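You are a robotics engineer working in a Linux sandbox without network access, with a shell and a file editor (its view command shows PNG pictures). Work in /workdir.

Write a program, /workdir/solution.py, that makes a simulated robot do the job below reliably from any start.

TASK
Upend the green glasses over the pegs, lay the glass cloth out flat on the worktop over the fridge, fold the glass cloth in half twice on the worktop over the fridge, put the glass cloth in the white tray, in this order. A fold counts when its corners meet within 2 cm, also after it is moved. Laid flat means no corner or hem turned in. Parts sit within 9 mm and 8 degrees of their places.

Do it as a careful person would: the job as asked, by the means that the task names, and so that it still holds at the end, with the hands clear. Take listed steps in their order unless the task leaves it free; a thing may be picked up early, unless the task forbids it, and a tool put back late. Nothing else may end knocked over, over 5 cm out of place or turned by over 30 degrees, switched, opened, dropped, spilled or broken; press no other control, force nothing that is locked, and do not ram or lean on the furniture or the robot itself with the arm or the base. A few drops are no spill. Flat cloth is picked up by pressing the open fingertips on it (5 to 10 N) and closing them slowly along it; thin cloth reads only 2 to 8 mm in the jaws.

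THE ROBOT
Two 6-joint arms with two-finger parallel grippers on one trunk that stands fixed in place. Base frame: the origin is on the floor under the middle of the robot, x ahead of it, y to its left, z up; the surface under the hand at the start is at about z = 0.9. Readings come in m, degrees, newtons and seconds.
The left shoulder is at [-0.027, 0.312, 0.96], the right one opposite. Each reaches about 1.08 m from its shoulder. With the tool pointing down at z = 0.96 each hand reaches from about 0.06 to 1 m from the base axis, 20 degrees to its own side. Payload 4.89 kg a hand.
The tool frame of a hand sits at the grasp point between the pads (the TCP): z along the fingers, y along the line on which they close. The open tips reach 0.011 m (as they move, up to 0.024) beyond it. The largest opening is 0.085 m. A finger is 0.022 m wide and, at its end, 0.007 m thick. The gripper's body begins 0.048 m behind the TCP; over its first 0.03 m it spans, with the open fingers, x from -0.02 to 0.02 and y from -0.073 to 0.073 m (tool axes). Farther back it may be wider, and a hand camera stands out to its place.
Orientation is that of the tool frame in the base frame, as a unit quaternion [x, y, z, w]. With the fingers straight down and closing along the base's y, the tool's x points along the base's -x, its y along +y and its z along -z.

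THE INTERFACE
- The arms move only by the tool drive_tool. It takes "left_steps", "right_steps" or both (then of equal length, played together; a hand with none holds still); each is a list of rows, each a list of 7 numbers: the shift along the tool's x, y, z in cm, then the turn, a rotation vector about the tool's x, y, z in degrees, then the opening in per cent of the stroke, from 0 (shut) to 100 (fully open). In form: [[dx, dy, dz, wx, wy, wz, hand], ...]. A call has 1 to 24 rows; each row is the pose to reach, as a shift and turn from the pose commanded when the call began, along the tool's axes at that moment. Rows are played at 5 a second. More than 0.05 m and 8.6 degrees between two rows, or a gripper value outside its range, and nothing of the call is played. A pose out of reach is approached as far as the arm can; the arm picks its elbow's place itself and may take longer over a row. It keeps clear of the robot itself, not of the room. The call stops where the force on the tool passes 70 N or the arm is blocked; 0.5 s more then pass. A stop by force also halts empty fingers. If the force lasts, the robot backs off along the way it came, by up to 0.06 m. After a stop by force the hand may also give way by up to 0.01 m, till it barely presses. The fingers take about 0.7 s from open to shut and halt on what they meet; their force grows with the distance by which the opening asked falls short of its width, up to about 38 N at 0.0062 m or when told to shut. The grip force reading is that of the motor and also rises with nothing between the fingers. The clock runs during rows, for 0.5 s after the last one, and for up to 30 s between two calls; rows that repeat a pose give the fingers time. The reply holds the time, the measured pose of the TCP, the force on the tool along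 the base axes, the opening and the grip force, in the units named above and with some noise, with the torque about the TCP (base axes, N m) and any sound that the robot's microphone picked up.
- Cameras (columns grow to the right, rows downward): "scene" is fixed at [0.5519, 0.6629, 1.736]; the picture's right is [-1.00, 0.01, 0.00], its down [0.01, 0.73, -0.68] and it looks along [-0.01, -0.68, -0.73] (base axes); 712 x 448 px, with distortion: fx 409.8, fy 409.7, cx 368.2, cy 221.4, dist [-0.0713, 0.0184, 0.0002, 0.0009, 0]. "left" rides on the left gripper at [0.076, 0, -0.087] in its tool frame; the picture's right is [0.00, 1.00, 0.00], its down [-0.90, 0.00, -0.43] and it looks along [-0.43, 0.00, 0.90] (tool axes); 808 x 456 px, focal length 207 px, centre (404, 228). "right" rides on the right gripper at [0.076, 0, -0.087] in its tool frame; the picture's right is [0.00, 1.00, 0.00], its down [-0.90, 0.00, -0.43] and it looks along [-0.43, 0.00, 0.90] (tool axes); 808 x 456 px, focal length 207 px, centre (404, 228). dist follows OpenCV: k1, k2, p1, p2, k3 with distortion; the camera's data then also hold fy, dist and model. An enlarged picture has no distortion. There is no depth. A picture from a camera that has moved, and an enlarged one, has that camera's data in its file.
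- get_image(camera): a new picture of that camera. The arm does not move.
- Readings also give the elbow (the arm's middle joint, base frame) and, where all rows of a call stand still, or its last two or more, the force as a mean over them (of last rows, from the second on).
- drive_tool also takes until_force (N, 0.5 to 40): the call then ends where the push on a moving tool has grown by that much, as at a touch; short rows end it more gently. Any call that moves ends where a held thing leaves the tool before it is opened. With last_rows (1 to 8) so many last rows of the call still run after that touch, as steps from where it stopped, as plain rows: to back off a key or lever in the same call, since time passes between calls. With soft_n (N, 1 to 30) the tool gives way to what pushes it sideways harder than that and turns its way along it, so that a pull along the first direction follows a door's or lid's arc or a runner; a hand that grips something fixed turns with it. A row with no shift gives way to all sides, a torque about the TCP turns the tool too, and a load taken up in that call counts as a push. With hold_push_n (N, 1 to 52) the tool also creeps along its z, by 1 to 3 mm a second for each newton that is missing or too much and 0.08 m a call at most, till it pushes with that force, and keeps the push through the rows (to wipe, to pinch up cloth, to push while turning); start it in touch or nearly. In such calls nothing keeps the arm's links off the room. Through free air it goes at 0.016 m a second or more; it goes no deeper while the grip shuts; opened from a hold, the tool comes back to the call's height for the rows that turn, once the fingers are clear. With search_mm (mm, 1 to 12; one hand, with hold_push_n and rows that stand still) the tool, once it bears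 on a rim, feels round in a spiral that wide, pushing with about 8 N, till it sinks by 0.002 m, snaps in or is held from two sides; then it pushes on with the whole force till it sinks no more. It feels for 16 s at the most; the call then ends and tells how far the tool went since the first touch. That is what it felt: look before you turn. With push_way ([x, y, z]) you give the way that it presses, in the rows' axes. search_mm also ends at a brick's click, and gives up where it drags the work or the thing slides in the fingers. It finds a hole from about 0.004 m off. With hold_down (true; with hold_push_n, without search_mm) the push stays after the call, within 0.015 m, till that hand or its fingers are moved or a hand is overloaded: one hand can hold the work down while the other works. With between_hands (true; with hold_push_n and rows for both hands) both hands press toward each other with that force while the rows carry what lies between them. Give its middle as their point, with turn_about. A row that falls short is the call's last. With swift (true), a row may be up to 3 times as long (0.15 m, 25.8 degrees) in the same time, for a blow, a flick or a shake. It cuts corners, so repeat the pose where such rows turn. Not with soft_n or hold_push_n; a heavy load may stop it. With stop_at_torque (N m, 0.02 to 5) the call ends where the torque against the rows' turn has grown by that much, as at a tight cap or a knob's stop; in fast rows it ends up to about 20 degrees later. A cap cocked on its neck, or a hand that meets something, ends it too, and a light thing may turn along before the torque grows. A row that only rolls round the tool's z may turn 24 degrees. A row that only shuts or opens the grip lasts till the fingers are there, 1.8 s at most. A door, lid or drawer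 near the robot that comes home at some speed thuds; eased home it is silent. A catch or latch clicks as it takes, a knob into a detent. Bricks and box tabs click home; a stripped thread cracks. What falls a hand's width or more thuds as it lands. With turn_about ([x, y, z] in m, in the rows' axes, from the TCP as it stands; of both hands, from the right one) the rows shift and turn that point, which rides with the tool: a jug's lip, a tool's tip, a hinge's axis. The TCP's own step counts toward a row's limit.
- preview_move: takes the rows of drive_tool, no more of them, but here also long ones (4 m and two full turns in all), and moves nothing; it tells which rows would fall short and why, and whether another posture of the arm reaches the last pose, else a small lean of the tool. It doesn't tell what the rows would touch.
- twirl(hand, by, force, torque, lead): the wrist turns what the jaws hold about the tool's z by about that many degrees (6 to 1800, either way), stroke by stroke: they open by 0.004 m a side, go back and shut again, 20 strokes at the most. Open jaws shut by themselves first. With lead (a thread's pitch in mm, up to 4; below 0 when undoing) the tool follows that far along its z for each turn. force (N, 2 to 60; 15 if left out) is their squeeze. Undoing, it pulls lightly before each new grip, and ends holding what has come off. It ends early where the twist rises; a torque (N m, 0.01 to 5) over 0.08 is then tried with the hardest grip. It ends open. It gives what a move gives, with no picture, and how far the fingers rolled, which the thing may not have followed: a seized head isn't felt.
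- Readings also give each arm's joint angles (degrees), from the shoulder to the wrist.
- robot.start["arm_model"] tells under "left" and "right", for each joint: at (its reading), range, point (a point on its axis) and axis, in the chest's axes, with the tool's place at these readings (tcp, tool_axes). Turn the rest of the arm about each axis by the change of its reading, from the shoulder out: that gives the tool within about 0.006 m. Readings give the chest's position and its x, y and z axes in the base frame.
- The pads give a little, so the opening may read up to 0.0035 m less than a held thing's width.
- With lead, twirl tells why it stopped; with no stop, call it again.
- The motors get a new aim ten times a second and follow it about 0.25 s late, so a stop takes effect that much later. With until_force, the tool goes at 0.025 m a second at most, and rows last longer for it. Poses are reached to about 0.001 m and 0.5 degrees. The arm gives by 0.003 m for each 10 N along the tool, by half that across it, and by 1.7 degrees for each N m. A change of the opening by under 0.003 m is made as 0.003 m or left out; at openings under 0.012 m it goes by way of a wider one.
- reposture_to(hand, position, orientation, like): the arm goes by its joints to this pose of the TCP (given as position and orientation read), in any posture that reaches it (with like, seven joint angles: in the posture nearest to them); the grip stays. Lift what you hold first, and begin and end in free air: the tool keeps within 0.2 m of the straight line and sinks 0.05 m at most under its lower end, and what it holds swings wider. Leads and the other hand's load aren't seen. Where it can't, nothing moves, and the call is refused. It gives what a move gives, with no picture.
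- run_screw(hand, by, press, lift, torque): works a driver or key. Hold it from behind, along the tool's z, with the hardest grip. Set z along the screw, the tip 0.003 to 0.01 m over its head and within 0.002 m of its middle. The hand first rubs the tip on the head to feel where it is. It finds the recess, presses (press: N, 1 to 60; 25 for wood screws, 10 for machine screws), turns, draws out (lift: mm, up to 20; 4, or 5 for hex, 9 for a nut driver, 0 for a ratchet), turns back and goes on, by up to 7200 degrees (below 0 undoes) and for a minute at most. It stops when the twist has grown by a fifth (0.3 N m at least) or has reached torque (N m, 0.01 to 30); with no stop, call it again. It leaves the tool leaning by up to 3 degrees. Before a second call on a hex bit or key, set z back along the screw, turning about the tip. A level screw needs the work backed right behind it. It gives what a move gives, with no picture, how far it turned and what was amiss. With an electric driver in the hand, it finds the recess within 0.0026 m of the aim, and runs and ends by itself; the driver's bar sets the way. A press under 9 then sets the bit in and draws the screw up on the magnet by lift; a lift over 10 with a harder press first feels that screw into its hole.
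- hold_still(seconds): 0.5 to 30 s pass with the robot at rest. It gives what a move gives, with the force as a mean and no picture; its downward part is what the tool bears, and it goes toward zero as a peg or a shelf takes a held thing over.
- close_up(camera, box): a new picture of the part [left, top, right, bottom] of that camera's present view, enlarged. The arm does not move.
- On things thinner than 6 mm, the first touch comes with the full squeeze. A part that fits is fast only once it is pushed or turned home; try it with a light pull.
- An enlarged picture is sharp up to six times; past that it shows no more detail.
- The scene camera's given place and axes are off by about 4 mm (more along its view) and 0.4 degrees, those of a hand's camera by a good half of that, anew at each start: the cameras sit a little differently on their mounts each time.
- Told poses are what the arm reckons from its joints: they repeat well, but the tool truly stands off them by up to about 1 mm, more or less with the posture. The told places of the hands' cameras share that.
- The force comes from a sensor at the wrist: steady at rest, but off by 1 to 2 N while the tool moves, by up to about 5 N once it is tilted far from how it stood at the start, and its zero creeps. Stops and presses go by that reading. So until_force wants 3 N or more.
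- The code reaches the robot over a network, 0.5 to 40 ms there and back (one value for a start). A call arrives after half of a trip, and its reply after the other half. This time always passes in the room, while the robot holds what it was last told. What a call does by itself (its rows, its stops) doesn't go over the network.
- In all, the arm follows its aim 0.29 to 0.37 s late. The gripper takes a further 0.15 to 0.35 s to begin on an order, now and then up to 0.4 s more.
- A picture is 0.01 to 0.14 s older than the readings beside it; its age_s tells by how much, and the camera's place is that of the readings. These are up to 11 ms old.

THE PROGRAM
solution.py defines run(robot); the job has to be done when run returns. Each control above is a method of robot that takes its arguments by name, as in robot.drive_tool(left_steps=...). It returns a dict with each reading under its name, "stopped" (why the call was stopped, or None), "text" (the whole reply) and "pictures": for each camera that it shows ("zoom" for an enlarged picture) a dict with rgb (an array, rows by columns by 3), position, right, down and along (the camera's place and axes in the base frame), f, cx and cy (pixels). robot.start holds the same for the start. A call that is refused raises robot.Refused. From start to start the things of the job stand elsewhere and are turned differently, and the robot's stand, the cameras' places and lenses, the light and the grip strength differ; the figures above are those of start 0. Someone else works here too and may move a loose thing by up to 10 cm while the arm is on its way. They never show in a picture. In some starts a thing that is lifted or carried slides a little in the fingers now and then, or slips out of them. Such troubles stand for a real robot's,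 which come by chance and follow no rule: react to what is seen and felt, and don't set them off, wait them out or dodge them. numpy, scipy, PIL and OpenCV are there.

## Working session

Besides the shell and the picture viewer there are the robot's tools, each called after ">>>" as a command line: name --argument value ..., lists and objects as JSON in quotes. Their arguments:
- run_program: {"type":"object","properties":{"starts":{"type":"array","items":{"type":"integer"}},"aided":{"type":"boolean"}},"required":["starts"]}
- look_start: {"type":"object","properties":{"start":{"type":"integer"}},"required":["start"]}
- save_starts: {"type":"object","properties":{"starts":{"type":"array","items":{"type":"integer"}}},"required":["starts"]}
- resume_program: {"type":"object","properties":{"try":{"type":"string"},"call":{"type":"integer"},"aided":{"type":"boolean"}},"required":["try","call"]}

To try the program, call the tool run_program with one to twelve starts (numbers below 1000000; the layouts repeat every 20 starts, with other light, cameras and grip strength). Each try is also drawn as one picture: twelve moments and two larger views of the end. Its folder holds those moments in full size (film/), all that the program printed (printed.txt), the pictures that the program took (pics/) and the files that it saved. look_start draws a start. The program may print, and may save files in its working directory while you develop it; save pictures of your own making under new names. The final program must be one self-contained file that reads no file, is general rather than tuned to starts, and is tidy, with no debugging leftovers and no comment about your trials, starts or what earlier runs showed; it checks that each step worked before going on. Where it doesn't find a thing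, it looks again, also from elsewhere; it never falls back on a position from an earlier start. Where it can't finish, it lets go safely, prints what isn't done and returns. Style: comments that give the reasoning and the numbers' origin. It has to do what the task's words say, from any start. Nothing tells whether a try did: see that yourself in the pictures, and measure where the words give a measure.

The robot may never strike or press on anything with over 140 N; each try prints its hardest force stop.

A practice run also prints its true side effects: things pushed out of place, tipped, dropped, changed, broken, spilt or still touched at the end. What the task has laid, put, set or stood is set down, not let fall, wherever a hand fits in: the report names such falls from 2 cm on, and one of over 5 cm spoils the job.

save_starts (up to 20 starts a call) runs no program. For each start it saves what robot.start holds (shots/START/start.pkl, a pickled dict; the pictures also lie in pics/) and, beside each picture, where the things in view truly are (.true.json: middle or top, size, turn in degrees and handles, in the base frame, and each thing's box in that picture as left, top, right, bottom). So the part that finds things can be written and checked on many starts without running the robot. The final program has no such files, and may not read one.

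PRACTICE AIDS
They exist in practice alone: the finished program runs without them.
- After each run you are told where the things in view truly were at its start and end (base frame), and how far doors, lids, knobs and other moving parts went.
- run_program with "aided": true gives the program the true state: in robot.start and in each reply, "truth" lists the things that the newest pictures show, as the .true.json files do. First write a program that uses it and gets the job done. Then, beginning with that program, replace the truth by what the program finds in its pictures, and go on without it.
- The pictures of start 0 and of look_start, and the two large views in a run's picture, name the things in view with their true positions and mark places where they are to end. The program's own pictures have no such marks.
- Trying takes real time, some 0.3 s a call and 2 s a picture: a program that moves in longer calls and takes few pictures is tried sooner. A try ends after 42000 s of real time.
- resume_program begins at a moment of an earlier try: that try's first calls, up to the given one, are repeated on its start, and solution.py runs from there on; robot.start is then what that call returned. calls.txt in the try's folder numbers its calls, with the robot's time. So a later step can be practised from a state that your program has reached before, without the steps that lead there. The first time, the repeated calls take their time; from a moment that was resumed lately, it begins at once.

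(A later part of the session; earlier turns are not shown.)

```bash
cd /workdir && ls && wc -l src/*.py
```

```text
__pycache__
exp
gl.py
lg.sh
m.sh
mk.sh
mont.py
pics
runs
sh.sh
shots
show.sh
solution.py
src
src_037
src_041
src_045
start0
t_a.py
t_c.py
t_corner.py
t_dry.py
t_dry2.py
t_f.py
t_f2.py
t_free.py
t_g.py
t_g2.py
t_gl.py
t_hand.py
t_ik.py
t_ik2.py
t_k.py
t_k2.py
t_k3.py
t_k4.py
t_k5.py
t_l.py
t_m.py
t_o.py
t_p2.py
t_pair.py
t_plan.py
t_r.py
t_r2.py
t_s.py
t_sl.py
t_sp.py
t_tab.py
t_tip.py
t_tray.py
t_two.py
t_v.py
tools.py
v
  367 src/a_core.py
   79 src/b_room.py
  308 src/c_sight.py
  192 src/d_glass.py
  515 src/e_cloth.py
 1461 total
```

```bash
cd /workdir && cat src/a_core.py src/b_room.py
```

```text
import functools
import itertools
import math

import cv2
import numpy as np
from scipy import ndimage, optimize
from scipy.spatial.transform import Rotation

SIDES = ("left", "right")
X, Y, Z = np.eye(3)
STROKE = 0.085
RING = np.array([(math.cos(a), math.sin(a)) for a in np.radians(np.arange(0, 360, 10))])


class Trouble(Exception):
    """A step that did not work."""


def unit(v):
    v = np.asarray(v, float)
    return v / (np.linalg.norm(v) + 1e-12)


def norm(v):
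    return float(np.linalg.norm(v))


def at(xy, z):
    return np.array([xy[0], xy[1], z], float)


def heading(degrees):
    return np.array([math.cos(math.radians(degrees)), math.sin(math.radians(degrees)), 0.0])


def bearing(v):
    return math.degrees(math.atan2(v[1], v[0]))


def wrapped(degrees):
    return (degrees + 180) % 360 - 180


def spin(axis, degrees):
    return Rotation.from_rotvec(unit(axis) * math.radians(degrees)).as_matrix()


def down(yaw=0.0, lean=0.0):
    """Tool axes with the fingers down, their tips leaning by `lean` toward the heading `yaw`.

    The jaws close level and across that heading; the camera is on the side away from it.
    """
    return spin(Z, yaw) @ spin(Y, -lean) @ np.diag([-1.0, 1.0, -1.0])


def turned(R, v):
    return np.einsum("...ij,...j->...i", R, v)


class Pose:
    """A place p and axes R (columns x, y, z), or a stack of them."""

    def __init__(self, p, R):
        self.p, self.R = np.array(p, float), np.array(R, float)

    def __matmul__(self, other):
        return Pose(self.p + turned(self.R, other.p), self.R @ other.R)

    def __getitem__(self, index):
        return Pose(self.p[index], self.R[index])

    def inverse(self):
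        return Pose(-self.R.T @ self.p, self.R.T)

    def shifted(self, by):
        return Pose(self.p + by, self.R)

    def back(self, by):
        return Pose(self.p - by * self.R[..., 2], self.R)

    def turn_to(self, other):
        return Rotation.from_matrix(np.swapaxes(self.R, -1, -2) @ other.R).as_rotvec()

    def toward(self, other, share):
        turn = Rotation.from_rotvec(self.turn_to(other) * share).as_matrix()
        return Pose(self.p + share * (other.p - self.p), self.R @ turn)


def stack(poses):
    return Pose([pose.p for pose in poses], [pose.R for pose in poses])


def tip(opening):
    """How far the fingertips reach beyond the TCP: they swing on 57 mm links, 11 mm open, 24 mm shut."""
    return math.sqrt(0.057 ** 2 - (opening / 2 - 0.0055) ** 2) - 0.0324


def fingertips_at(place, R, opening=0.0):
    """The pose of the TCP that puts the middle between the fingertips there."""
    return Pose(place - tip(opening) * R[:, 2], R)


def hand_balls(opening):
    """Balls (x, y, z, radius; tool axes) that cover a hand, after its outline in the other hand's camera."""
    end, half = tip(opening), opening / 2
    balls = [(0, 0, z, 0.042) for z in (-0.125, -0.16, -0.2, -0.24, -0.27)]          # body and wrist
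    balls += [(0.083, 0, -0.1, 0.022), (0.055, 0, -0.113, 0.012)]                     # camera on its stalk
    for s in (-1, 1):
        balls += [(x, s * (half + 0.0065), end - z, 0.0075) for x in (-0.0045, 0.0045)
                  for z in (0.006, 0.016, 0.026, 0.036)]                              # finger
        balls += [(x, s * (half + 0.003), end - 0.046, 0.01) for x in (-0.01, 0.01)]  # inner link
        knuckle, root = np.array([0, s * (half + 0.02), end - 0.05]), np.array([0, s * 0.06, end - 0.093])
        balls += [(*(knuckle + t * (root - knuckle)), 0.014) for t in (0, 0.33, 0.67, 1)]
        balls += [(0, s * 0.015, -0.068, 0.024), (0, s * 0.02, -0.09, 0.025)]         # palm
        balls += [(-0.043, s * 0.006, -0.097, 0.019)]                                 # box at the back
    return np.array(balls)


class Arm:
    """Kinematics of one arm, from the model that the robot tells; all of it works on stacks."""

    def __init__(self, model, chest):
        self.used = [i for i, axis in enumerate(model["axis"]) if norm(axis) > 0.5]
        self.zero = np.radians(model["at"])[self.used]
        self.limits = np.radians(model["range"])[self.used]
        self.axes = np.array([unit(chest.R @ model["axis"][i]) for i in self.used])
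        self.points = np.array([chest.p + chest.R @ model["point"][i] for i in self.used])
        tool_axes = Rotation.from_matrix(np.array(model["tool_axes"]).T).as_matrix()
        self.tool = chest @ Pose(model["tcp"], tool_axes)

    def forward(self, q):
        """The tool's pose, and each joint's point and axis, at the joint angles q (n by 6)."""
        link = Pose(np.zeros((len(q), 3)), np.tile(np.eye(3), (len(q), 1, 1)))
        points, axes = [], []
        for point, axis, angle in zip(self.points, self.axes, (q - self.zero).T):
            points.append(link.p + link.R @ point)
            axes.append(link.R @ axis)
            R = link.R @ Rotation.from_rotvec(angle[:, None] * axis).as_matrix()
            link = Pose(points[-1] - R @ point, R)
        return link @ self.tool, np.stack(points, 1), np.stack(axes, 1)

    def solve(self, pose, q):
        """Joint angles for the poses, by Newton's method from the nearby angles q, and which are sound.

        Sound means reached, 8 degrees inside the joints' ranges, and 15 degrees off the straight
        elbow and the straight wrist, where the arm would have to whip round.
        """
        for _ in range(12):
            tool, points, axes = self.forward(q)
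            error = np.c_[pose.p - tool.p, turned(tool.R, tool.turn_to(pose))]
            reached = np.abs(error).max(1) < 5e-4
            if reached.all():
                break
            Jt = np.concatenate([np.cross(axes, tool.p[:, None] - points), axes], 2)
            step = turned(Jt, np.linalg.solve(np.swapaxes(Jt, 1, 2) @ Jt + 1e-5 * np.eye(6), error[..., None])[..., 0])
            q = q + step * np.minimum(1.0, 0.4 / (np.abs(step).max(1, keepdims=True) + 1e-9))
        inside = np.minimum(q - self.limits[:, 0], self.limits[:, 1] - q).min(1) > math.radians(8)
        bent = (q[:, 2] > math.radians(15)) & (np.abs(np.sin(q[:, 4])) > math.sin(math.radians(15)))
        return q, reached & inside & bent

    def balls(self, q, opening):
        """Middles (n by m by 3) and radii of balls that cover the hand, the wrist and the forearm."""
        tool, points, _ = self.forward(q)
        hand = hand_balls(opening)
        elbow, wrist, side_wrist = points[:, 2], points[:, 3], points[:, 4]
        arm = [elbow + t * (wrist - elbow) for t in (0, 0.33, 0.67, 1)] + [(wrist + side_wrist) / 2, side_wrist]
        middles = tool.p[:, None] + np.einsum("nij,mj->nmi", tool.R, hand[:, :3])
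        return np.concatenate([middles, np.stack(arm, 1)], 1), np.r_[hand[:, 3], 0.075, 0.05, 0.05, 0.06, 0.055, 0.06]

    def trace(self, legs, q, opening, steps=6):
        """Follow straight legs from the angles q: whether each way is sound, its end angles and its balls."""
        count = len(legs[-1].p)
        q = np.tile(q, (count, 1)) if q.ndim == 1 else q
        here, sound, swept = self.forward(q)[0], np.ones(count, bool), []
        for goal in legs:
            for share in np.arange(1, steps + 1) / steps:
                q, good = self.solve(here.toward(goal, share), q)
                sound &= good
                swept.append(self.balls(q, opening))
            here = goal
        return sound, q, (np.concatenate([m for m, _ in swept], 1), np.concatenate([r for _, r in swept]))


class Picture:
    """A picture with its camera: from the room to pixels and back."""

    def __init__(self, data):
        self.rgb = np.ascontiguousarray(data["rgb"])
        self.p = np.array(data["position"], float)
        self.R = np.array([unit(data[k]) for k in ("right", "down", "along")]).T
        self.K = np.array([[data["f"], 0, data["cx"]], [0, data.get("fy", data["f"]), data["cy"]], [0, 0, 1.0]])
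        self.dist = np.array(data.get("dist", np.zeros(5)), float)
        self.hidden = np.zeros(self.rgb.shape[:2], bool)

    def tones(self):
        """Brightness, yellowness and redness as logarithms, so that shadows leave the last two alone."""
        red, green, blue = np.log(cv2.GaussianBlur(self.rgb.astype(np.float32), (0, 0), 0.8) + 4).transpose(2, 0, 1)
        return green, green - blue, red - green

    def hide(self, middles, radii):
        """Mark what lies behind these balls."""
        mask = self.hidden.astype(np.uint8)
        for middle, radius in zip(middles, radii):
            ray = middle - self.p
            side = unit(np.cross(ray, self.R[:, 0]))
            rim = middle + radius * (RING[:, :1] * side + RING[:, 1:] * unit(np.cross(ray, side)))
            if ((rim - self.p) @ self.R[:, 2]).min() > 0.005:
                cv2.fillConvexPoly(mask, np.round(self.pixels(rim)).astype(np.int32), 1)
        self.hidden = mask > 0

    def pixels(self, points):
        c = (np.asarray(points, float) - self.p) @ self.R
        depth = np.maximum(c[..., 2], 1e-3)
        x, y = c[..., 0] / depth, c[..., 1] / depth
        if self.dist.any():
            k1, k2, p1, p2, k3 = self.dist[:5]
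            r2 = np.minimum(x * x + y * y, 2.0)
            k = 1 + r2 * (k1 + r2 * (k2 + r2 * k3))
            x, y = x * k + 2 * p1 * x * y + p2 * (r2 + 2 * x * x), y * k + p1 * (r2 + 2 * y * y) + 2 * p2 * x * y
        return np.stack([x * self.K[0, 0] + self.K[0, 2], y * self.K[1, 1] + self.K[1, 2]], -1)

    def sample(self, image, xy, z):
        """A picture-sized image at a raster of places on the level z; NaN where they are not seen."""
        pixels = self.pixels(np.concatenate([xy, np.full(xy.shape[:2] + (1,), z)], -1)).astype(np.float32)
        image = np.where(self.hidden, np.nan, image).astype(np.float32)
        return cv2.remap(image, pixels[..., 0], pixels[..., 1], cv2.INTER_LINEAR, borderValue=np.nan)

    def rays(self, pixels):
        flat = cv2.undistortPoints(np.asarray(pixels, float).reshape(-1, 1, 2), self.K, self.dist).reshape(-1, 2)
        return np.c_[flat, np.ones(len(flat))] @ self.R.T

    def on_level(self, pixels, z):
        rays = self.rays(pixels)
        return self.p + rays * ((z - self.p[2]) / rays[:, 2:])


class Body:
    """The robot's controls in terms of poses in the base frame."""

    def __init__(self, robot):
        self.robot = robot
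        self.last = robot.start
        chest = Pose(robot.start["chest position"], np.array(robot.start["chest axes"]).T)
        self.arms = {s: Arm(robot.start["arm_model"][s], chest) for s in SIDES}
        self.aim = {s: self.pose(s) for s in SIDES}
        self.opening = {s: min(STROKE, self.width(s)) for s in SIDES}

    def pose(self, side):
        return Pose(self.last[side + "_position"], Rotation.from_quat(self.last[side + "_orientation"]).as_matrix())

    def fingertips(self, side):
        return self.pose(side).back(-tip(min(STROKE, self.width(side)))).p

    def joints(self, side):
        return np.radians(self.last[side + "_joint angles"])[self.arms[side].used]

    def width(self, side):
        return self.last[side + "_width"]

    def force(self, side):
        return np.array(self.last[side + "_contact_force"])

    def note(self, reply):
        self.last = {**self.last, **reply}
        return reply

    def rows(self, side, track):
        origin = self.aim[side]
        return [[*map(float, 100 * origin.R.T @ (pose.p - origin.p)), *map(float, np.degrees(origin.turn_to(pose))),
                 float(np.clip(100 * opening / STROKE, 0, 100))] for pose, opening in track]

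    def play(self, tracks, **options):
        """Play rows of (pose, opening) for one or both hands; tells why it stopped, or None."""
        count = max(len(t) for t in tracks.values())
        for first in range(0, count, 24):
            rows, ends = {}, {}
            for side, track in tracks.items():
                part = [track[min(i, len(track) - 1)] for i in range(first, min(first + 24, count))]
                rows[side + "_steps"], ends[side] = self.rows(side, part), part[-1]
            reply = self.note(self.robot.drive_tool(**rows, **options))
            stopped = reply["stopped"]
            for side, (pose, opening) in ends.items():
                now = self.pose(side)
                # A loaded arm gives by a few millimetres; more than this means that it fell short.
                short = norm(now.p - pose.p) > 0.012 or norm(now.turn_to(pose)) > math.radians(4)
                if short and not options:
                    stopped = stopped or "the %s hand fell short" % side
                self.opening[side] = opening
                self.aim[side] = now if stopped or options else pose
            if stopped:
                return stopped
        return None

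    def tracks(self, ways, step=0.04, turn=7.5, settle=1):
        """Rows along straight legs through the given poses, the hands keeping pace leg by leg."""
        tracks = {s: [] for s in ways}
        here = {s: self.aim[s] for s in ways}
        for leg in range(max(len(w) for w in ways.values())):
            goal = {s: w[min(leg, len(w) - 1)] for s, w in ways.items()}
            n = max(max(norm(goal[s].p - here[s].p) / step, math.degrees(norm(here[s].turn_to(goal[s]))) / turn)
                    for s in ways)
            n = max(1, math.ceil(n))
            for s in ways:
                tracks[s] += [(here[s].toward(goal[s], (i + 1) / n), self.opening[s]) for i in range(n)]
            here = goal
        return {s: t + t[-1:] * settle for s, t in tracks.items()}

    def go(self, step=0.04, turn=7.5, **ways):
        """A move that has to run to its end. It goes on when something drops from a hand: the caller checks its hold."""
        tracks = self.tracks({s: w if isinstance(w, list) else [w] for s, w in ways.items()}, step, turn)
        for _ in range(3):
            stopped = self.play(tracks)
            if not stopped:
                return
            if "left the tool" not in stopped:
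                break
            off = [[norm(pose.p - self.aim[s].p) + 0.3 * norm(pose.turn_to(self.aim[s])) for pose, _ in track]
                   for s, track in tracks.items()]
            tracks = {s: track[np.sum(off, 0).argmin():] for s, track in tracks.items()}
        raise Trouble(stopped)

    def in_reach(self, ways, opening):
        """The robot's own verdict on these ways; it also knows how near it lets its arms come to each other."""
        rows = {side + "_steps": self.rows(side, [(pose, opening) for pose in way]) for side, way in ways.items()}
        try:
            return "every row is in reach" in self.robot.preview_move(**rows)["text"]
        except self.robot.Refused:
            return False

    def room(self, ways, opening, posts):
        """The least gap between the arms, and from them to the walls and posts, on these ways; -1 if out of reach."""
        count, swept = max(map(len, ways.values())), []
        for side in SIDES:
            way = ways.get(side, [self.aim[side]])
            legs = [stack([way[min(i, len(way) - 1)]]) for i in range(count)]
            sound, _, (middles, radii) = self.arms[side].trace(legs, self.joints(side), opening, steps=4)
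            if not sound[0]:
                return -1.0
            swept.append((middles.reshape(4 * count, -1, 3), radii.reshape(4 * count, -1)))
        (left, left_radii), (right, right_radii) = swept
        between = np.linalg.norm(left[:, :, None] - right[:, None], axis=-1) - left_radii[..., None] - right_radii[:, None]
        return min([between.min()] + [wall_gap(balls).min() for balls in swept]
                   + [post_gap(balls, np.array(post), post[2]).min() for balls in swept for post in posts])

    def jaws(self, rows=3, **openings):
        return self.play({s: [(self.aim[s], w)] * rows for s, w in openings.items()})

    def look(self, side, box=None):
        """A picture from a hand's camera, enlarged if a box is given, with the hands masked out."""
        if box is None:
            data = self.note(self.robot.get_image(camera=side))["pictures"][side]
        else:
            data = self.note(self.robot.close_up(camera=side, box=[int(v) for v in box]))["pictures"]["zoom"]
        picture = Picture(data)
        for hand_side in SIDES:
            hand, balls = self.pose(hand_side), hand_balls(min(STROKE, self.width(hand_side)))
            picture.hide(hand.p + balls[:, :3] @ hand.R.T, balls[:, 3] + 0.006)
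        return picture

    def look_at(self, side, xy):
        """A picture enlarged four times round a place on the worktop."""
        whole = self.look(side)
        half = np.array(whole.rgb.shape[1::-1]) / 8
        middle = np.clip(whole.pixels(at(xy, TABLE)), half, 7 * half)
        return self.look(side, [*(middle - half), *(middle + half)])
# The fixed kitchen, measured in the hand cameras' pictures.
TABLE = 0.9
FRONT_EDGE, BACK_WALL, SIDE_WALL = 0.298, 1.08, -0.60

# The things' sizes, measured the same way.
GLASS_RADIUS, RIM_RADIUS, GLASS_HEIGHT = 0.024, 0.0232, 0.14
BOARD_TOP, PEG_TOP, TRAY_TOP = TABLE + 0.016, TABLE + 0.095, TABLE + 0.03
BOARD, TRAY = (0.36, 0.08, BOARD_TOP, TABLE), (0.265, 0.2, TRAY_TOP, TABLE + 0.007)
PEG_STEPS = 0.07 * np.arange(-2, 3)

# 17 mm below a glass's end the pads lie on it in full and the links above them still clear it.
GRIP_DEPTH = 0.017
# At this height a held glass clears the glasses on the pegs by 2 cm.
CARRY = BOARD_TOP + 2 * GLASS_HEIGHT - GRIP_DEPTH + 0.02
HUB = np.array([0.55, -0.15, CARRY])
TAKE_OPENING, LEAVE_OPENING = 0.074, 0.06


def wall_gap(balls):
    """For each way, the least gap between its balls and the two walls."""
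    middles, radii = balls
    return (np.minimum(middles[..., 1] - SIDE_WALL, BACK_WALL - middles[..., 0]) - radii).min(-1)


def post_gap(balls, xy, top, radius=GLASS_RADIUS):
    """For each way, the least gap between its balls and an upright cylinder on the worktop."""
    middles, radii = balls
    aside = np.maximum(np.linalg.norm(middles[..., :2] - xy[:2], axis=-1) - radius, 0)
    return (np.hypot(aside, np.maximum(middles[..., 2] - top, 0)) - radii).min(-1)


LEANS = 0, 15, 25, 35, 43, 50


class Approaches:
    """All the ways in which the right hand can come down on the top end of an upright glass."""

    def __init__(self, arm, hub_joints, xy, top, opening, leans):
        self.angles = np.array([(yaw, lean) for lean in leans for yaw in range(-150, 151, 10)], float)
        hubs = stack([Pose(HUB, down(0, lean)) for _, lean in self.angles])
        over = stack([Pose(at(xy, CARRY), down(*angles)) for angles in self.angles])
        on = over.shifted((top - GRIP_DEPTH - CARRY) * Z)
        sound, q, swept = arm.trace([hubs, over, on], hub_joints, opening, steps=3)
        self.balls = arm.balls(q, opening)
        self.room = np.where(sound, wall_gap(swept), -1.0)
        self.gaps = {}

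    def best(self, posts):
        """(merit, gap, yaw, lean) of the best way among the posts (x, y, top)."""
        for post in posts:
            if post not in self.gaps:
                self.gaps[post] = post_gap(self.balls, np.array(post), post[2])
        gap = np.min([self.room] + [self.gaps[post] for post in posts], axis=0)
        # A gap of 3 cm is ample; among ample ways the least twisted one wins.
        merit = -np.exp(-np.clip(gap, -0.1, 0.03) / 0.008) - np.abs(self.angles) @ [2e-4, 4e-4]
        i = int(np.argmax(merit))
        return merit[i], gap[i], *self.angles[i]


def plan_order(takes, puts, standing, pegs, others):
    """Which glass to take next and which peg to put it on, so that all later steps keep room too.

    takes and puts hold the Approaches for the posts in standing and pegs; others are there throughout.
    """
    @functools.cache
    def search(glasses, free):
        if not glasses or not free:
            return 0.0, None
        filled = [pegs[j] for j in range(len(pegs)) if j not in free] + others
        options = []
        for i in glasses:
            posts = [standing[k] for k in glasses - {i}] + filled
            take = takes[i].best(posts)[0]
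            options += [(take + puts[j].best(posts)[0] + search(glasses - {i}, free - {j})[0], (i, j)) for j in free]
        return max(options)

    return search(frozenset(range(len(standing))), frozenset(range(len(pegs))))[1]
```

```bash
cd /workdir && cat src/c_sight.py
```

```text
class Map:
    """A level patch of the room as a raster: rows run along x, columns along y."""

    def __init__(self, xs, ys, cell=0.001):
        self.origin, self.cell = np.array([xs[0], ys[0]], float), cell
        self.xy = np.stack(np.meshgrid(np.arange(*xs, cell), np.arange(*ys, cell), indexing="ij"), -1)

    @classmethod
    def around(cls, xy, half, cell=0.001):
        return cls((xy[0] - half, xy[0] + half), (xy[1] - half, xy[1] + half), cell)

    def places(self, cells):
        return self.origin + self.cell * np.asarray(cells, float)

    def disc(self, radius):
        size = 2 * round(radius / self.cell) + 1
        return cv2.getStructuringElement(cv2.MORPH_ELLIPSE, (size, size))


SAMPLES = Map((FRONT_EDGE + 0.02, 0.98), (-0.56, 0.38), 0.005).xy


def against_wood(picture):
    """How much yellower and how much redder than the bare worktop each pixel is, whatever the light's colour."""
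    yellow, red = [picture.sample(tone, SAMPLES, TABLE) for tone in picture.tones[1:]]
    # The wood is the reddest large surface; the cloth may cover more than half of what is seen.
    wood = red >= np.nanpercentile(red, 65) if np.isfinite(red).any() else np.ones(red.shape, bool)
    return picture.tones[1] - np.median(yellow[wood]), picture.tones[2] - np.median(red[wood])


def paleness(picture):
    """0 on the wood and about 1 on the cloth and the tray, which are 0.25 less yellow."""
    return against_wood(picture)[0] / -0.25


def clothness(picture):
    """Paleness without the lamps' sheen, which adds white to the wood's yellow where the cloth covers it up."""
    pale, light = paleness(picture), np.exp(2.2 * picture.tones[0])
    seen = picture.sample(pale, SAMPLES, TABLE)
    white = np.median(seen[seen > 0.75]) if (seen > 0.75).any() else 1.0
    yellow = (light * (1 - np.exp(2.2 * 0.25 * (pale - white)))).astype(np.float32)
    # The sheen is up to 0.1 rad across; round it the wood shows how much yellow the light gives there.
    window = np.ones((int(0.2 * picture.K[0, 0]) | 1,) * 2, np.uint8)
    wood = np.maximum(cv2.dilate(cv2.GaussianBlur(yellow, (0, 0), 3), window), 0.3 * light)
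    return np.where(yellow > 0.55 * wood, 0, pale)


def greenness(picture):
    """0 on the wood, the cloth and the wall; 1 where green glass adds 0.2 of yellow over red."""
    yellow, red = against_wood(picture)
    return (yellow - red) / 0.2


class Box:
    """Where a box-shaped thing stands. `size` is its length, its width and the levels of its top and its widest part's foot."""

    def __init__(self, size, x, y, yaw):
        self.size, self.middle, self.yaw = size, np.array([x, y], float), yaw
        self.axes = np.array([heading(yaw)[:2], heading(yaw + 90)[:2]])

    def covers(self, xy, margin):
        return (np.abs((xy - self.middle) @ self.axes.T) < np.array(self.size[:2]) / 2 + margin).all(-1)

    def peg(self, index):
        return self.middle + PEG_STEPS[index] * self.axes[0]

    def contrast(self, views):
        """The mean step across its outline in the views (picture, image that is 1 on the thing), side by side."""
        steps = []
        for axis, sign in itertools.product((0, 1), (1, -1)):
            out, half = sign * self.axes[axis], self.size[axis] / 2
            edge = self.middle + half * out + np.linspace(-0.42, 0.42, 24)[:, None] * self.size[1 - axis] * self.axes[1 - axis]
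            probes = edge + np.array([-0.005, -0.003, -0.001, 0.001, 0.003, 0.005])[:, None, None] * out
            for picture, image in views:
                faces_camera = (picture.p[:2] - self.middle) @ out > half
                seen = picture.sample(image, probes, self.size[3 if faces_camera else 2])
                steps.append(np.nan_to_num(seen[:3].mean(0) - seen[3:].mean(0)).mean())
        return float(np.mean(steps))


def find_box(views, size, area, yaws, known):
    """The box whose outline stands out best. One that is `known` stays unless another place fits clearly better."""
    with np.errstate(invalid="ignore"):
        layers = np.array([picture.sample(image, area.xy, size[2]) for picture, image in views])
        plan = np.nan_to_num(np.nansum(layers - 0.5, 0) / np.isfinite(layers).sum(0)).astype(np.float32)
    patch, options = Map.around((0, 0), 0.2, area.cell).xy + area.cell / 2, []
    for yaw in yaws:
        inner, outline, outer = [Box(size, 0, 0, yaw).covers(patch, margin) for margin in (-0.016, 0, 0.016)]
        fit = cv2.filter2D(plan, -1, (2.0 * outline - inner - outer).astype(np.float32), borderType=cv2.BORDER_CONSTANT)
        options.append((fit.max(), *area.places(np.unravel_index(fit.argmax(), fit.shape)), yaw))
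    start = np.array(max(options)[1:])
    best = optimize.minimize(lambda place: -Box(size, *place).contrast(views), start, method="Nelder-Mead",
                             options={"initial_simplex": start + np.eye(4, 3) * (0.004, 0.004, 1.5), "maxfev": 120})
    found = Box(size, *best.x)
    if known is not None and (-best.fun < max(0.2, 2 * known.contrast(views)) or norm(found.middle - known.middle) < 0.012):
        return known
    return found if -best.fun > 0.2 else None


def find_board(pictures, known=None):
    """The peg board is 0.09 yellower than the worktop; what lies behind glass tells nothing."""
    views = []
    for picture in pictures:
        yellow, red = against_wood(picture)
        views.append((picture, np.where(red < -0.1, np.nan, np.clip(yellow / 0.09, 0, 1))))
    return find_box(views, BOARD, Map((0.55, 1.06), (-0.6, 0.15), 0.004), range(-130, -49, 4), known)


def find_tray(pictures, known=None):
    views = [(picture, np.clip(paleness(picture), 0, 1)) for picture in pictures]
    return find_box(views, TRAY, Map((FRONT_EDGE, 0.85), (SIDE_WALL, -0.15), 0.004), range(-32, 33, 4), known)


def rims(picture, area):
    """How well a glass's rim fits at each place: a thin dark ring, 0.14 m over the worktop."""
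    dark = np.minimum(cv2.morphologyEx(picture.tones[0], cv2.MORPH_BLACKHAT, np.ones((7, 7), np.uint8)) / 0.12, 1)
    dark = np.nan_to_num(picture.sample(dark, area.xy, TABLE + GLASS_HEIGHT))
    # The camera's place is only known to a few millimetres, which makes the ring up to 1 mm larger or smaller.
    on = [ring_mean(dark, radius - 0.0007, radius + 0.0007) for radius in RIM_RADIUS + np.arange(-0.0015, 0.0016, 0.0005)]
    return np.max(on, 0) - (ring_mean(dark, 0.016, 0.0195) + ring_mean(dark, 0.027, 0.03)) / 2


def ring_mean(plan, inner, outer):
    """The mean over a ring round each place of a millimetre raster."""
    radius = np.hypot(*np.mgrid[-30:31, -30:31]) / 1000
    ring = ((radius >= inner) & (radius < outer)).astype(np.float32)
    return cv2.filter2D(plan, -1, ring / ring.sum(), borderType=cv2.BORDER_CONSTANT)


def find_glasses(pictures, board):
    """Where glasses stand off the board: rims with green inside."""
    area, found = Map((0.4, 0.9), (SIDE_WALL, 0.15)), []
    for picture in pictures:
        fit = rims(picture, area)
        green = np.nan_to_num(picture.sample(np.clip(greenness(picture), 0, 2), area.xy, TABLE + GLASS_HEIGHT))
        for cell in np.argwhere((fit > 0.5) & (ring_mean(green, 0, RIM_RADIUS) > 0.4) & (fit == ndimage.maximum_filter(fit, 31))):
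            if not board.covers(area.places(cell), 0.012):
                found.append((fit[tuple(cell)], area.places(cell)))
    glasses = []
    for fit, xy in sorted(found, key=lambda item: -item[0]):
        if all(norm(xy - other) > 2 * GLASS_RADIUS - 0.004 for other in glasses):
            glasses.append(xy)
    return glasses


def seen_bare(pictures, peg):
    """Whether the pictures show this peg, and none of them shows green glass over it."""
    greens = [picture.sample(greenness(picture), peg + 0.01 * RING[None], level)
              for picture in pictures for level in (BOARD_TOP + 0.03, PEG_TOP - 0.01)]
    return sum(np.isfinite(green).all() for green in greens) >= 2 and not any((green > 1).mean() > 0.3 for green in greens)


def find_rim(picture, xy):
    """The middle of a rim within 12 mm of this place, or None."""
    area = Map.around(xy, 0.045)
    fit = np.where(np.linalg.norm(area.xy - xy, axis=-1) < 0.012, rims(picture, area), 0)
    return area.places(np.unravel_index(fit.argmax(), fit.shape)) if fit.max() > 0.38 else None


def outline_of(mask, area):
    """The outline of a mask's largest patch, anticlockwise from above, in metres."""
    contours = cv2.findContours(mask.astype(np.uint8), cv2.RETR_EXTERNAL, cv2.CHAIN_APPROX_NONE)[0]
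    if not contours:
        return None
    points = area.places(max(contours, key=cv2.contourArea)[:, 0, ::-1])
    return points if cv2.contourArea(points.astype(np.float32), True) > 0 else points[::-1]


def line_through(points):
    along_x, along_y, x, y = cv2.fitLine(points.astype(np.float32), cv2.DIST_L1, 0, 1e-4, 1e-3).ravel()
    return np.array([x, y], float), np.array([along_x, along_y], float)


def cross(a, b):
    return a[..., 0] * b[..., 1] - a[..., 1] * b[..., 0]


class Corner:
    """A corner's tip and the heading into it; its first edge lies clockwise of the second, by `angle`.

    `free` is how far both edges run straight, which tells how much of it lies open.
    """

    def __init__(self, tip_xy, inward, angle=90.0, long_first=None, free=0.0):
        self.p, self.heading, self.angle = np.array(tip_xy[:2], float), inward, angle
        self.long_first, self.free, self.inward = long_first, free, heading(inward)[:2]

    def edge(self, first):
        return self.heading + (-0.5 if first else 0.5) * self.angle

    def moved(self, tip_xy):
        return Corner(tip_xy, self.heading, self.angle, self.long_first, self.free)


def true_corner(outline, index, pictures):
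    """The cloth's own corner at this point of its outline, or None where folds make the bend.

    The red lines are 40 mm apart. One runs along each long edge, and the first cross line lies 20 mm
    from the short edge: so the lines tell an own corner, and which of its edges is the long one.
    """
    point, reach = outline[index], np.arange(7, 36)
    lines = [line_through(outline[(index + s * reach) % len(outline)]) for s in (1, -1)]
    u, v = [way * np.sign(way @ (on - point)) for on, way in lines]
    angle = math.degrees(math.atan2(cross(u, v), u @ v))
    if not 62 < angle < 118:
        return None
    meet = lines[0][0] + u * cross(lines[1][0] - lines[0][0], v) / cross(u, v)
    if norm(meet - point) > 0.011:
        return None
    steps = np.arange(0.006, 0.05, 0.001)
    patch = meet + steps[:, None, None] * u + steps[None, :, None] * v
    for picture in sorted(pictures, key=lambda picture: norm(picture.p[:2] - point)):
        red = picture.sample(picture.tones[2], patch, TABLE + 0.002)
        if np.isnan(red).any():
            continue
        # Along each edge: how much redder it gets about 20 mm from the corner than about 40 mm from it.
        first, second = [np.mean(band[np.abs(steps - 0.02) < 0.007].max(0) - band[np.abs(steps - 0.04) < 0.007].max(0))
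                         for band in (red[:, steps < 0.034], red.T[:, steps < 0.034])]
        if first * second < 0 and min(abs(first), abs(second)) > 0.045:
            edges = [outline[(index + s * np.arange(7, 90)) % len(outline)] - meet for s in (1, -1)]
            free = min((edge @ way)[np.cumsum(np.abs(cross(edge, way)) > 0.007) == 0].max(initial=0)
                       for edge, way in zip(edges, (u, v)))
            return Corner((meet + point) / 2, bearing(u + v), angle, bool(first > 0), free)
    return None


class Sheet:
    """The cloth as it lies: its outline, the box round it, and those of its own corners that lie open."""

    def __init__(self, outline, pictures):
        self.outline, self.pictures = outline, pictures
        self.area = cv2.contourArea(outline.astype(np.float32))
        middle, _, angle = cv2.minAreaRect(outline.astype(np.float32))
        self.middle, self.yaw = np.array(middle, float), (angle + 45) % 90 - 45
        # Anticlockwise: near left, near right, far right, far left.
        self.ends = [Corner(outline[np.argmin(outline @ heading(inward)[:2])], inward)
                     for inward in self.yaw - 45 + 90 * np.arange(4)]
        self.sides = np.array([norm(self.ends[(i + 1) % 4].p - self.ends[i].p) for i in range(4)])
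        self.width, self.depth = self.sides[0::2].mean(), self.sides[1::2].mean()
        ahead, behind = np.roll(outline, -18, 0) - outline, np.roll(outline, 18, 0) - outline
        bend = np.arctan2(cross(ahead, behind), (ahead * behind).sum(1)) % (2 * math.pi)
        sharp = np.flatnonzero((bend < math.radians(130)) & (bend == ndimage.minimum_filter1d(bend, 41, mode="wrap")))
        self.corners = []
        for corner in filter(None, (true_corner(outline, i, pictures) for i in sharp)):
            if all(norm(corner.p - known.p) > 0.02 for known in self.corners):
                self.corners.append(corner)

    def near_ends(self):
        return {side: end.p for side, end in zip(SIDES, self.ends)}

    def spurs(self):
        """Where the outline juts out, the farthest from the middle first: these are often corners, though bunched up."""
        ahead, behind = np.roll(self.outline, -50, 0), np.roll(self.outline, 50, 0)
        inward = (ahead + behind) / 2 - self.outline
        jut = np.linalg.norm(inward, axis=1) * np.sign(cross(ahead - self.outline, behind - self.outline))
        jut = ndimage.gaussian_filter1d(jut, 2, mode="wrap")
        peaks = np.flatnonzero((jut > 0.018) & (jut == ndimage.maximum_filter1d(jut, 81, mode="wrap")))
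        spurs = [Corner(self.outline[i], bearing(inward[i]), 0.0, free=jut[i]) for i in peaks]
        return sorted(spurs, key=lambda spur: -norm(spur.p - self.middle))

    def is_flat(self):
        """All four corners lie open, and no hem is turned in: the outline keeps to their straight joins."""
        corners = np.array([end.p for end in self.ends])
        dents = [cv2.pointPolygonTest(corners.astype(np.float32), tuple(map(float, p)), True) for p in self.outline[::5]]
        print("   dent", round(1000 * max(dents)), round(1000 * min(dents)))  # dev
        full = np.sort(self.sides) > np.repeat([CLOTH_WIDTH, CLOTH_LENGTH], 2) - 0.028
        return (len(self.corners) == 4 and self.area > 0.925 * CLOTH_LENGTH * CLOTH_WIDTH and full.all() and max(dents) < 0.02
                and (corners > (0.325, -0.235)).all() and (corners < (0.815, 0.355)).all())


def pale_outline(pictures, area, without):
    """The largest pale patch in the first picture; the others fill its blind spots and rule out the lamp's glare."""
    views = [picture.sample(clothness(picture), area.xy, TABLE + 0.002) for picture in pictures]
    pale, possible = views[0], ~without & (area.xy[..., 0] > FRONT_EDGE + 0.005)
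    for view in views[1:]:
        possible &= cv2.dilate((~(view < 0.55)).astype(np.uint8), area.disc(0.004)) > 0
        pale = np.where(np.isnan(pale), view, pale)
    mask = cv2.morphologyEx(((pale > 0.55) & possible).astype(np.uint8), cv2.MORPH_CLOSE, area.disc(0.002))
    outline = outline_of(cv2.morphologyEx(mask, cv2.MORPH_OPEN, area.disc(0.002)), area)
    return outline if outline is not None and len(outline) > 100 else None


def steepest_rise(places, lines):
    """Where the rows of `lines` rise most steeply, and by how much in 3 mm, going by the median of what is seen."""
    profile = np.ma.median(np.ma.masked_invalid(lines), 0).filled(np.nan)
    slope = np.nan_to_num(ndimage.gaussian_filter1d(profile, 2, order=1, mode="nearest"))
    return float(places[slope.argmax()]), 6 * slope.max()


def find_overhang(picture, corner, outward):
    """The place of a corner that should jut over the worktop's edge, and the camera's error along x; or None.

    The worktop's edge is at a known place, which gives that error. From above the floor is dark, but where
    it mirrors the lamp the hem does not stand out; then the hem is taken to be where the shove has put it.
    """
    xs, outs = FRONT_EDGE + np.arange(-0.04, 0.04, 0.0005), np.arange(-0.06, 0.06, 0.0005)
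    places = np.stack(np.meshgrid(xs, corner[1] + outward * outs, indexing="ij"), -1)
    bright, yellow = [picture.sample(tone, places, TABLE) for tone in picture.tones[:2]]
    edge, wood = steepest_rise(xs, yellow[:, outs > 0.03].T)
    side, border = steepest_rise(outs, yellow[np.abs(xs - FRONT_EDGE - 0.02) < 0.012])
    if min(wood, border) < 0.07 or abs(edge - FRONT_EDGE) > 0.012 or abs(side) > 0.028:
        return None
    near = np.abs(xs - corner[0]) < 0.018
    hem, contrast = steepest_rise(xs[near], bright[near][:, np.abs(outs - side + 0.022) < 0.018].T)
    error = edge - FRONT_EDGE
    return np.array([hem - error if contrast > 0.35 else corner[0], corner[1] + outward * side]), error
```

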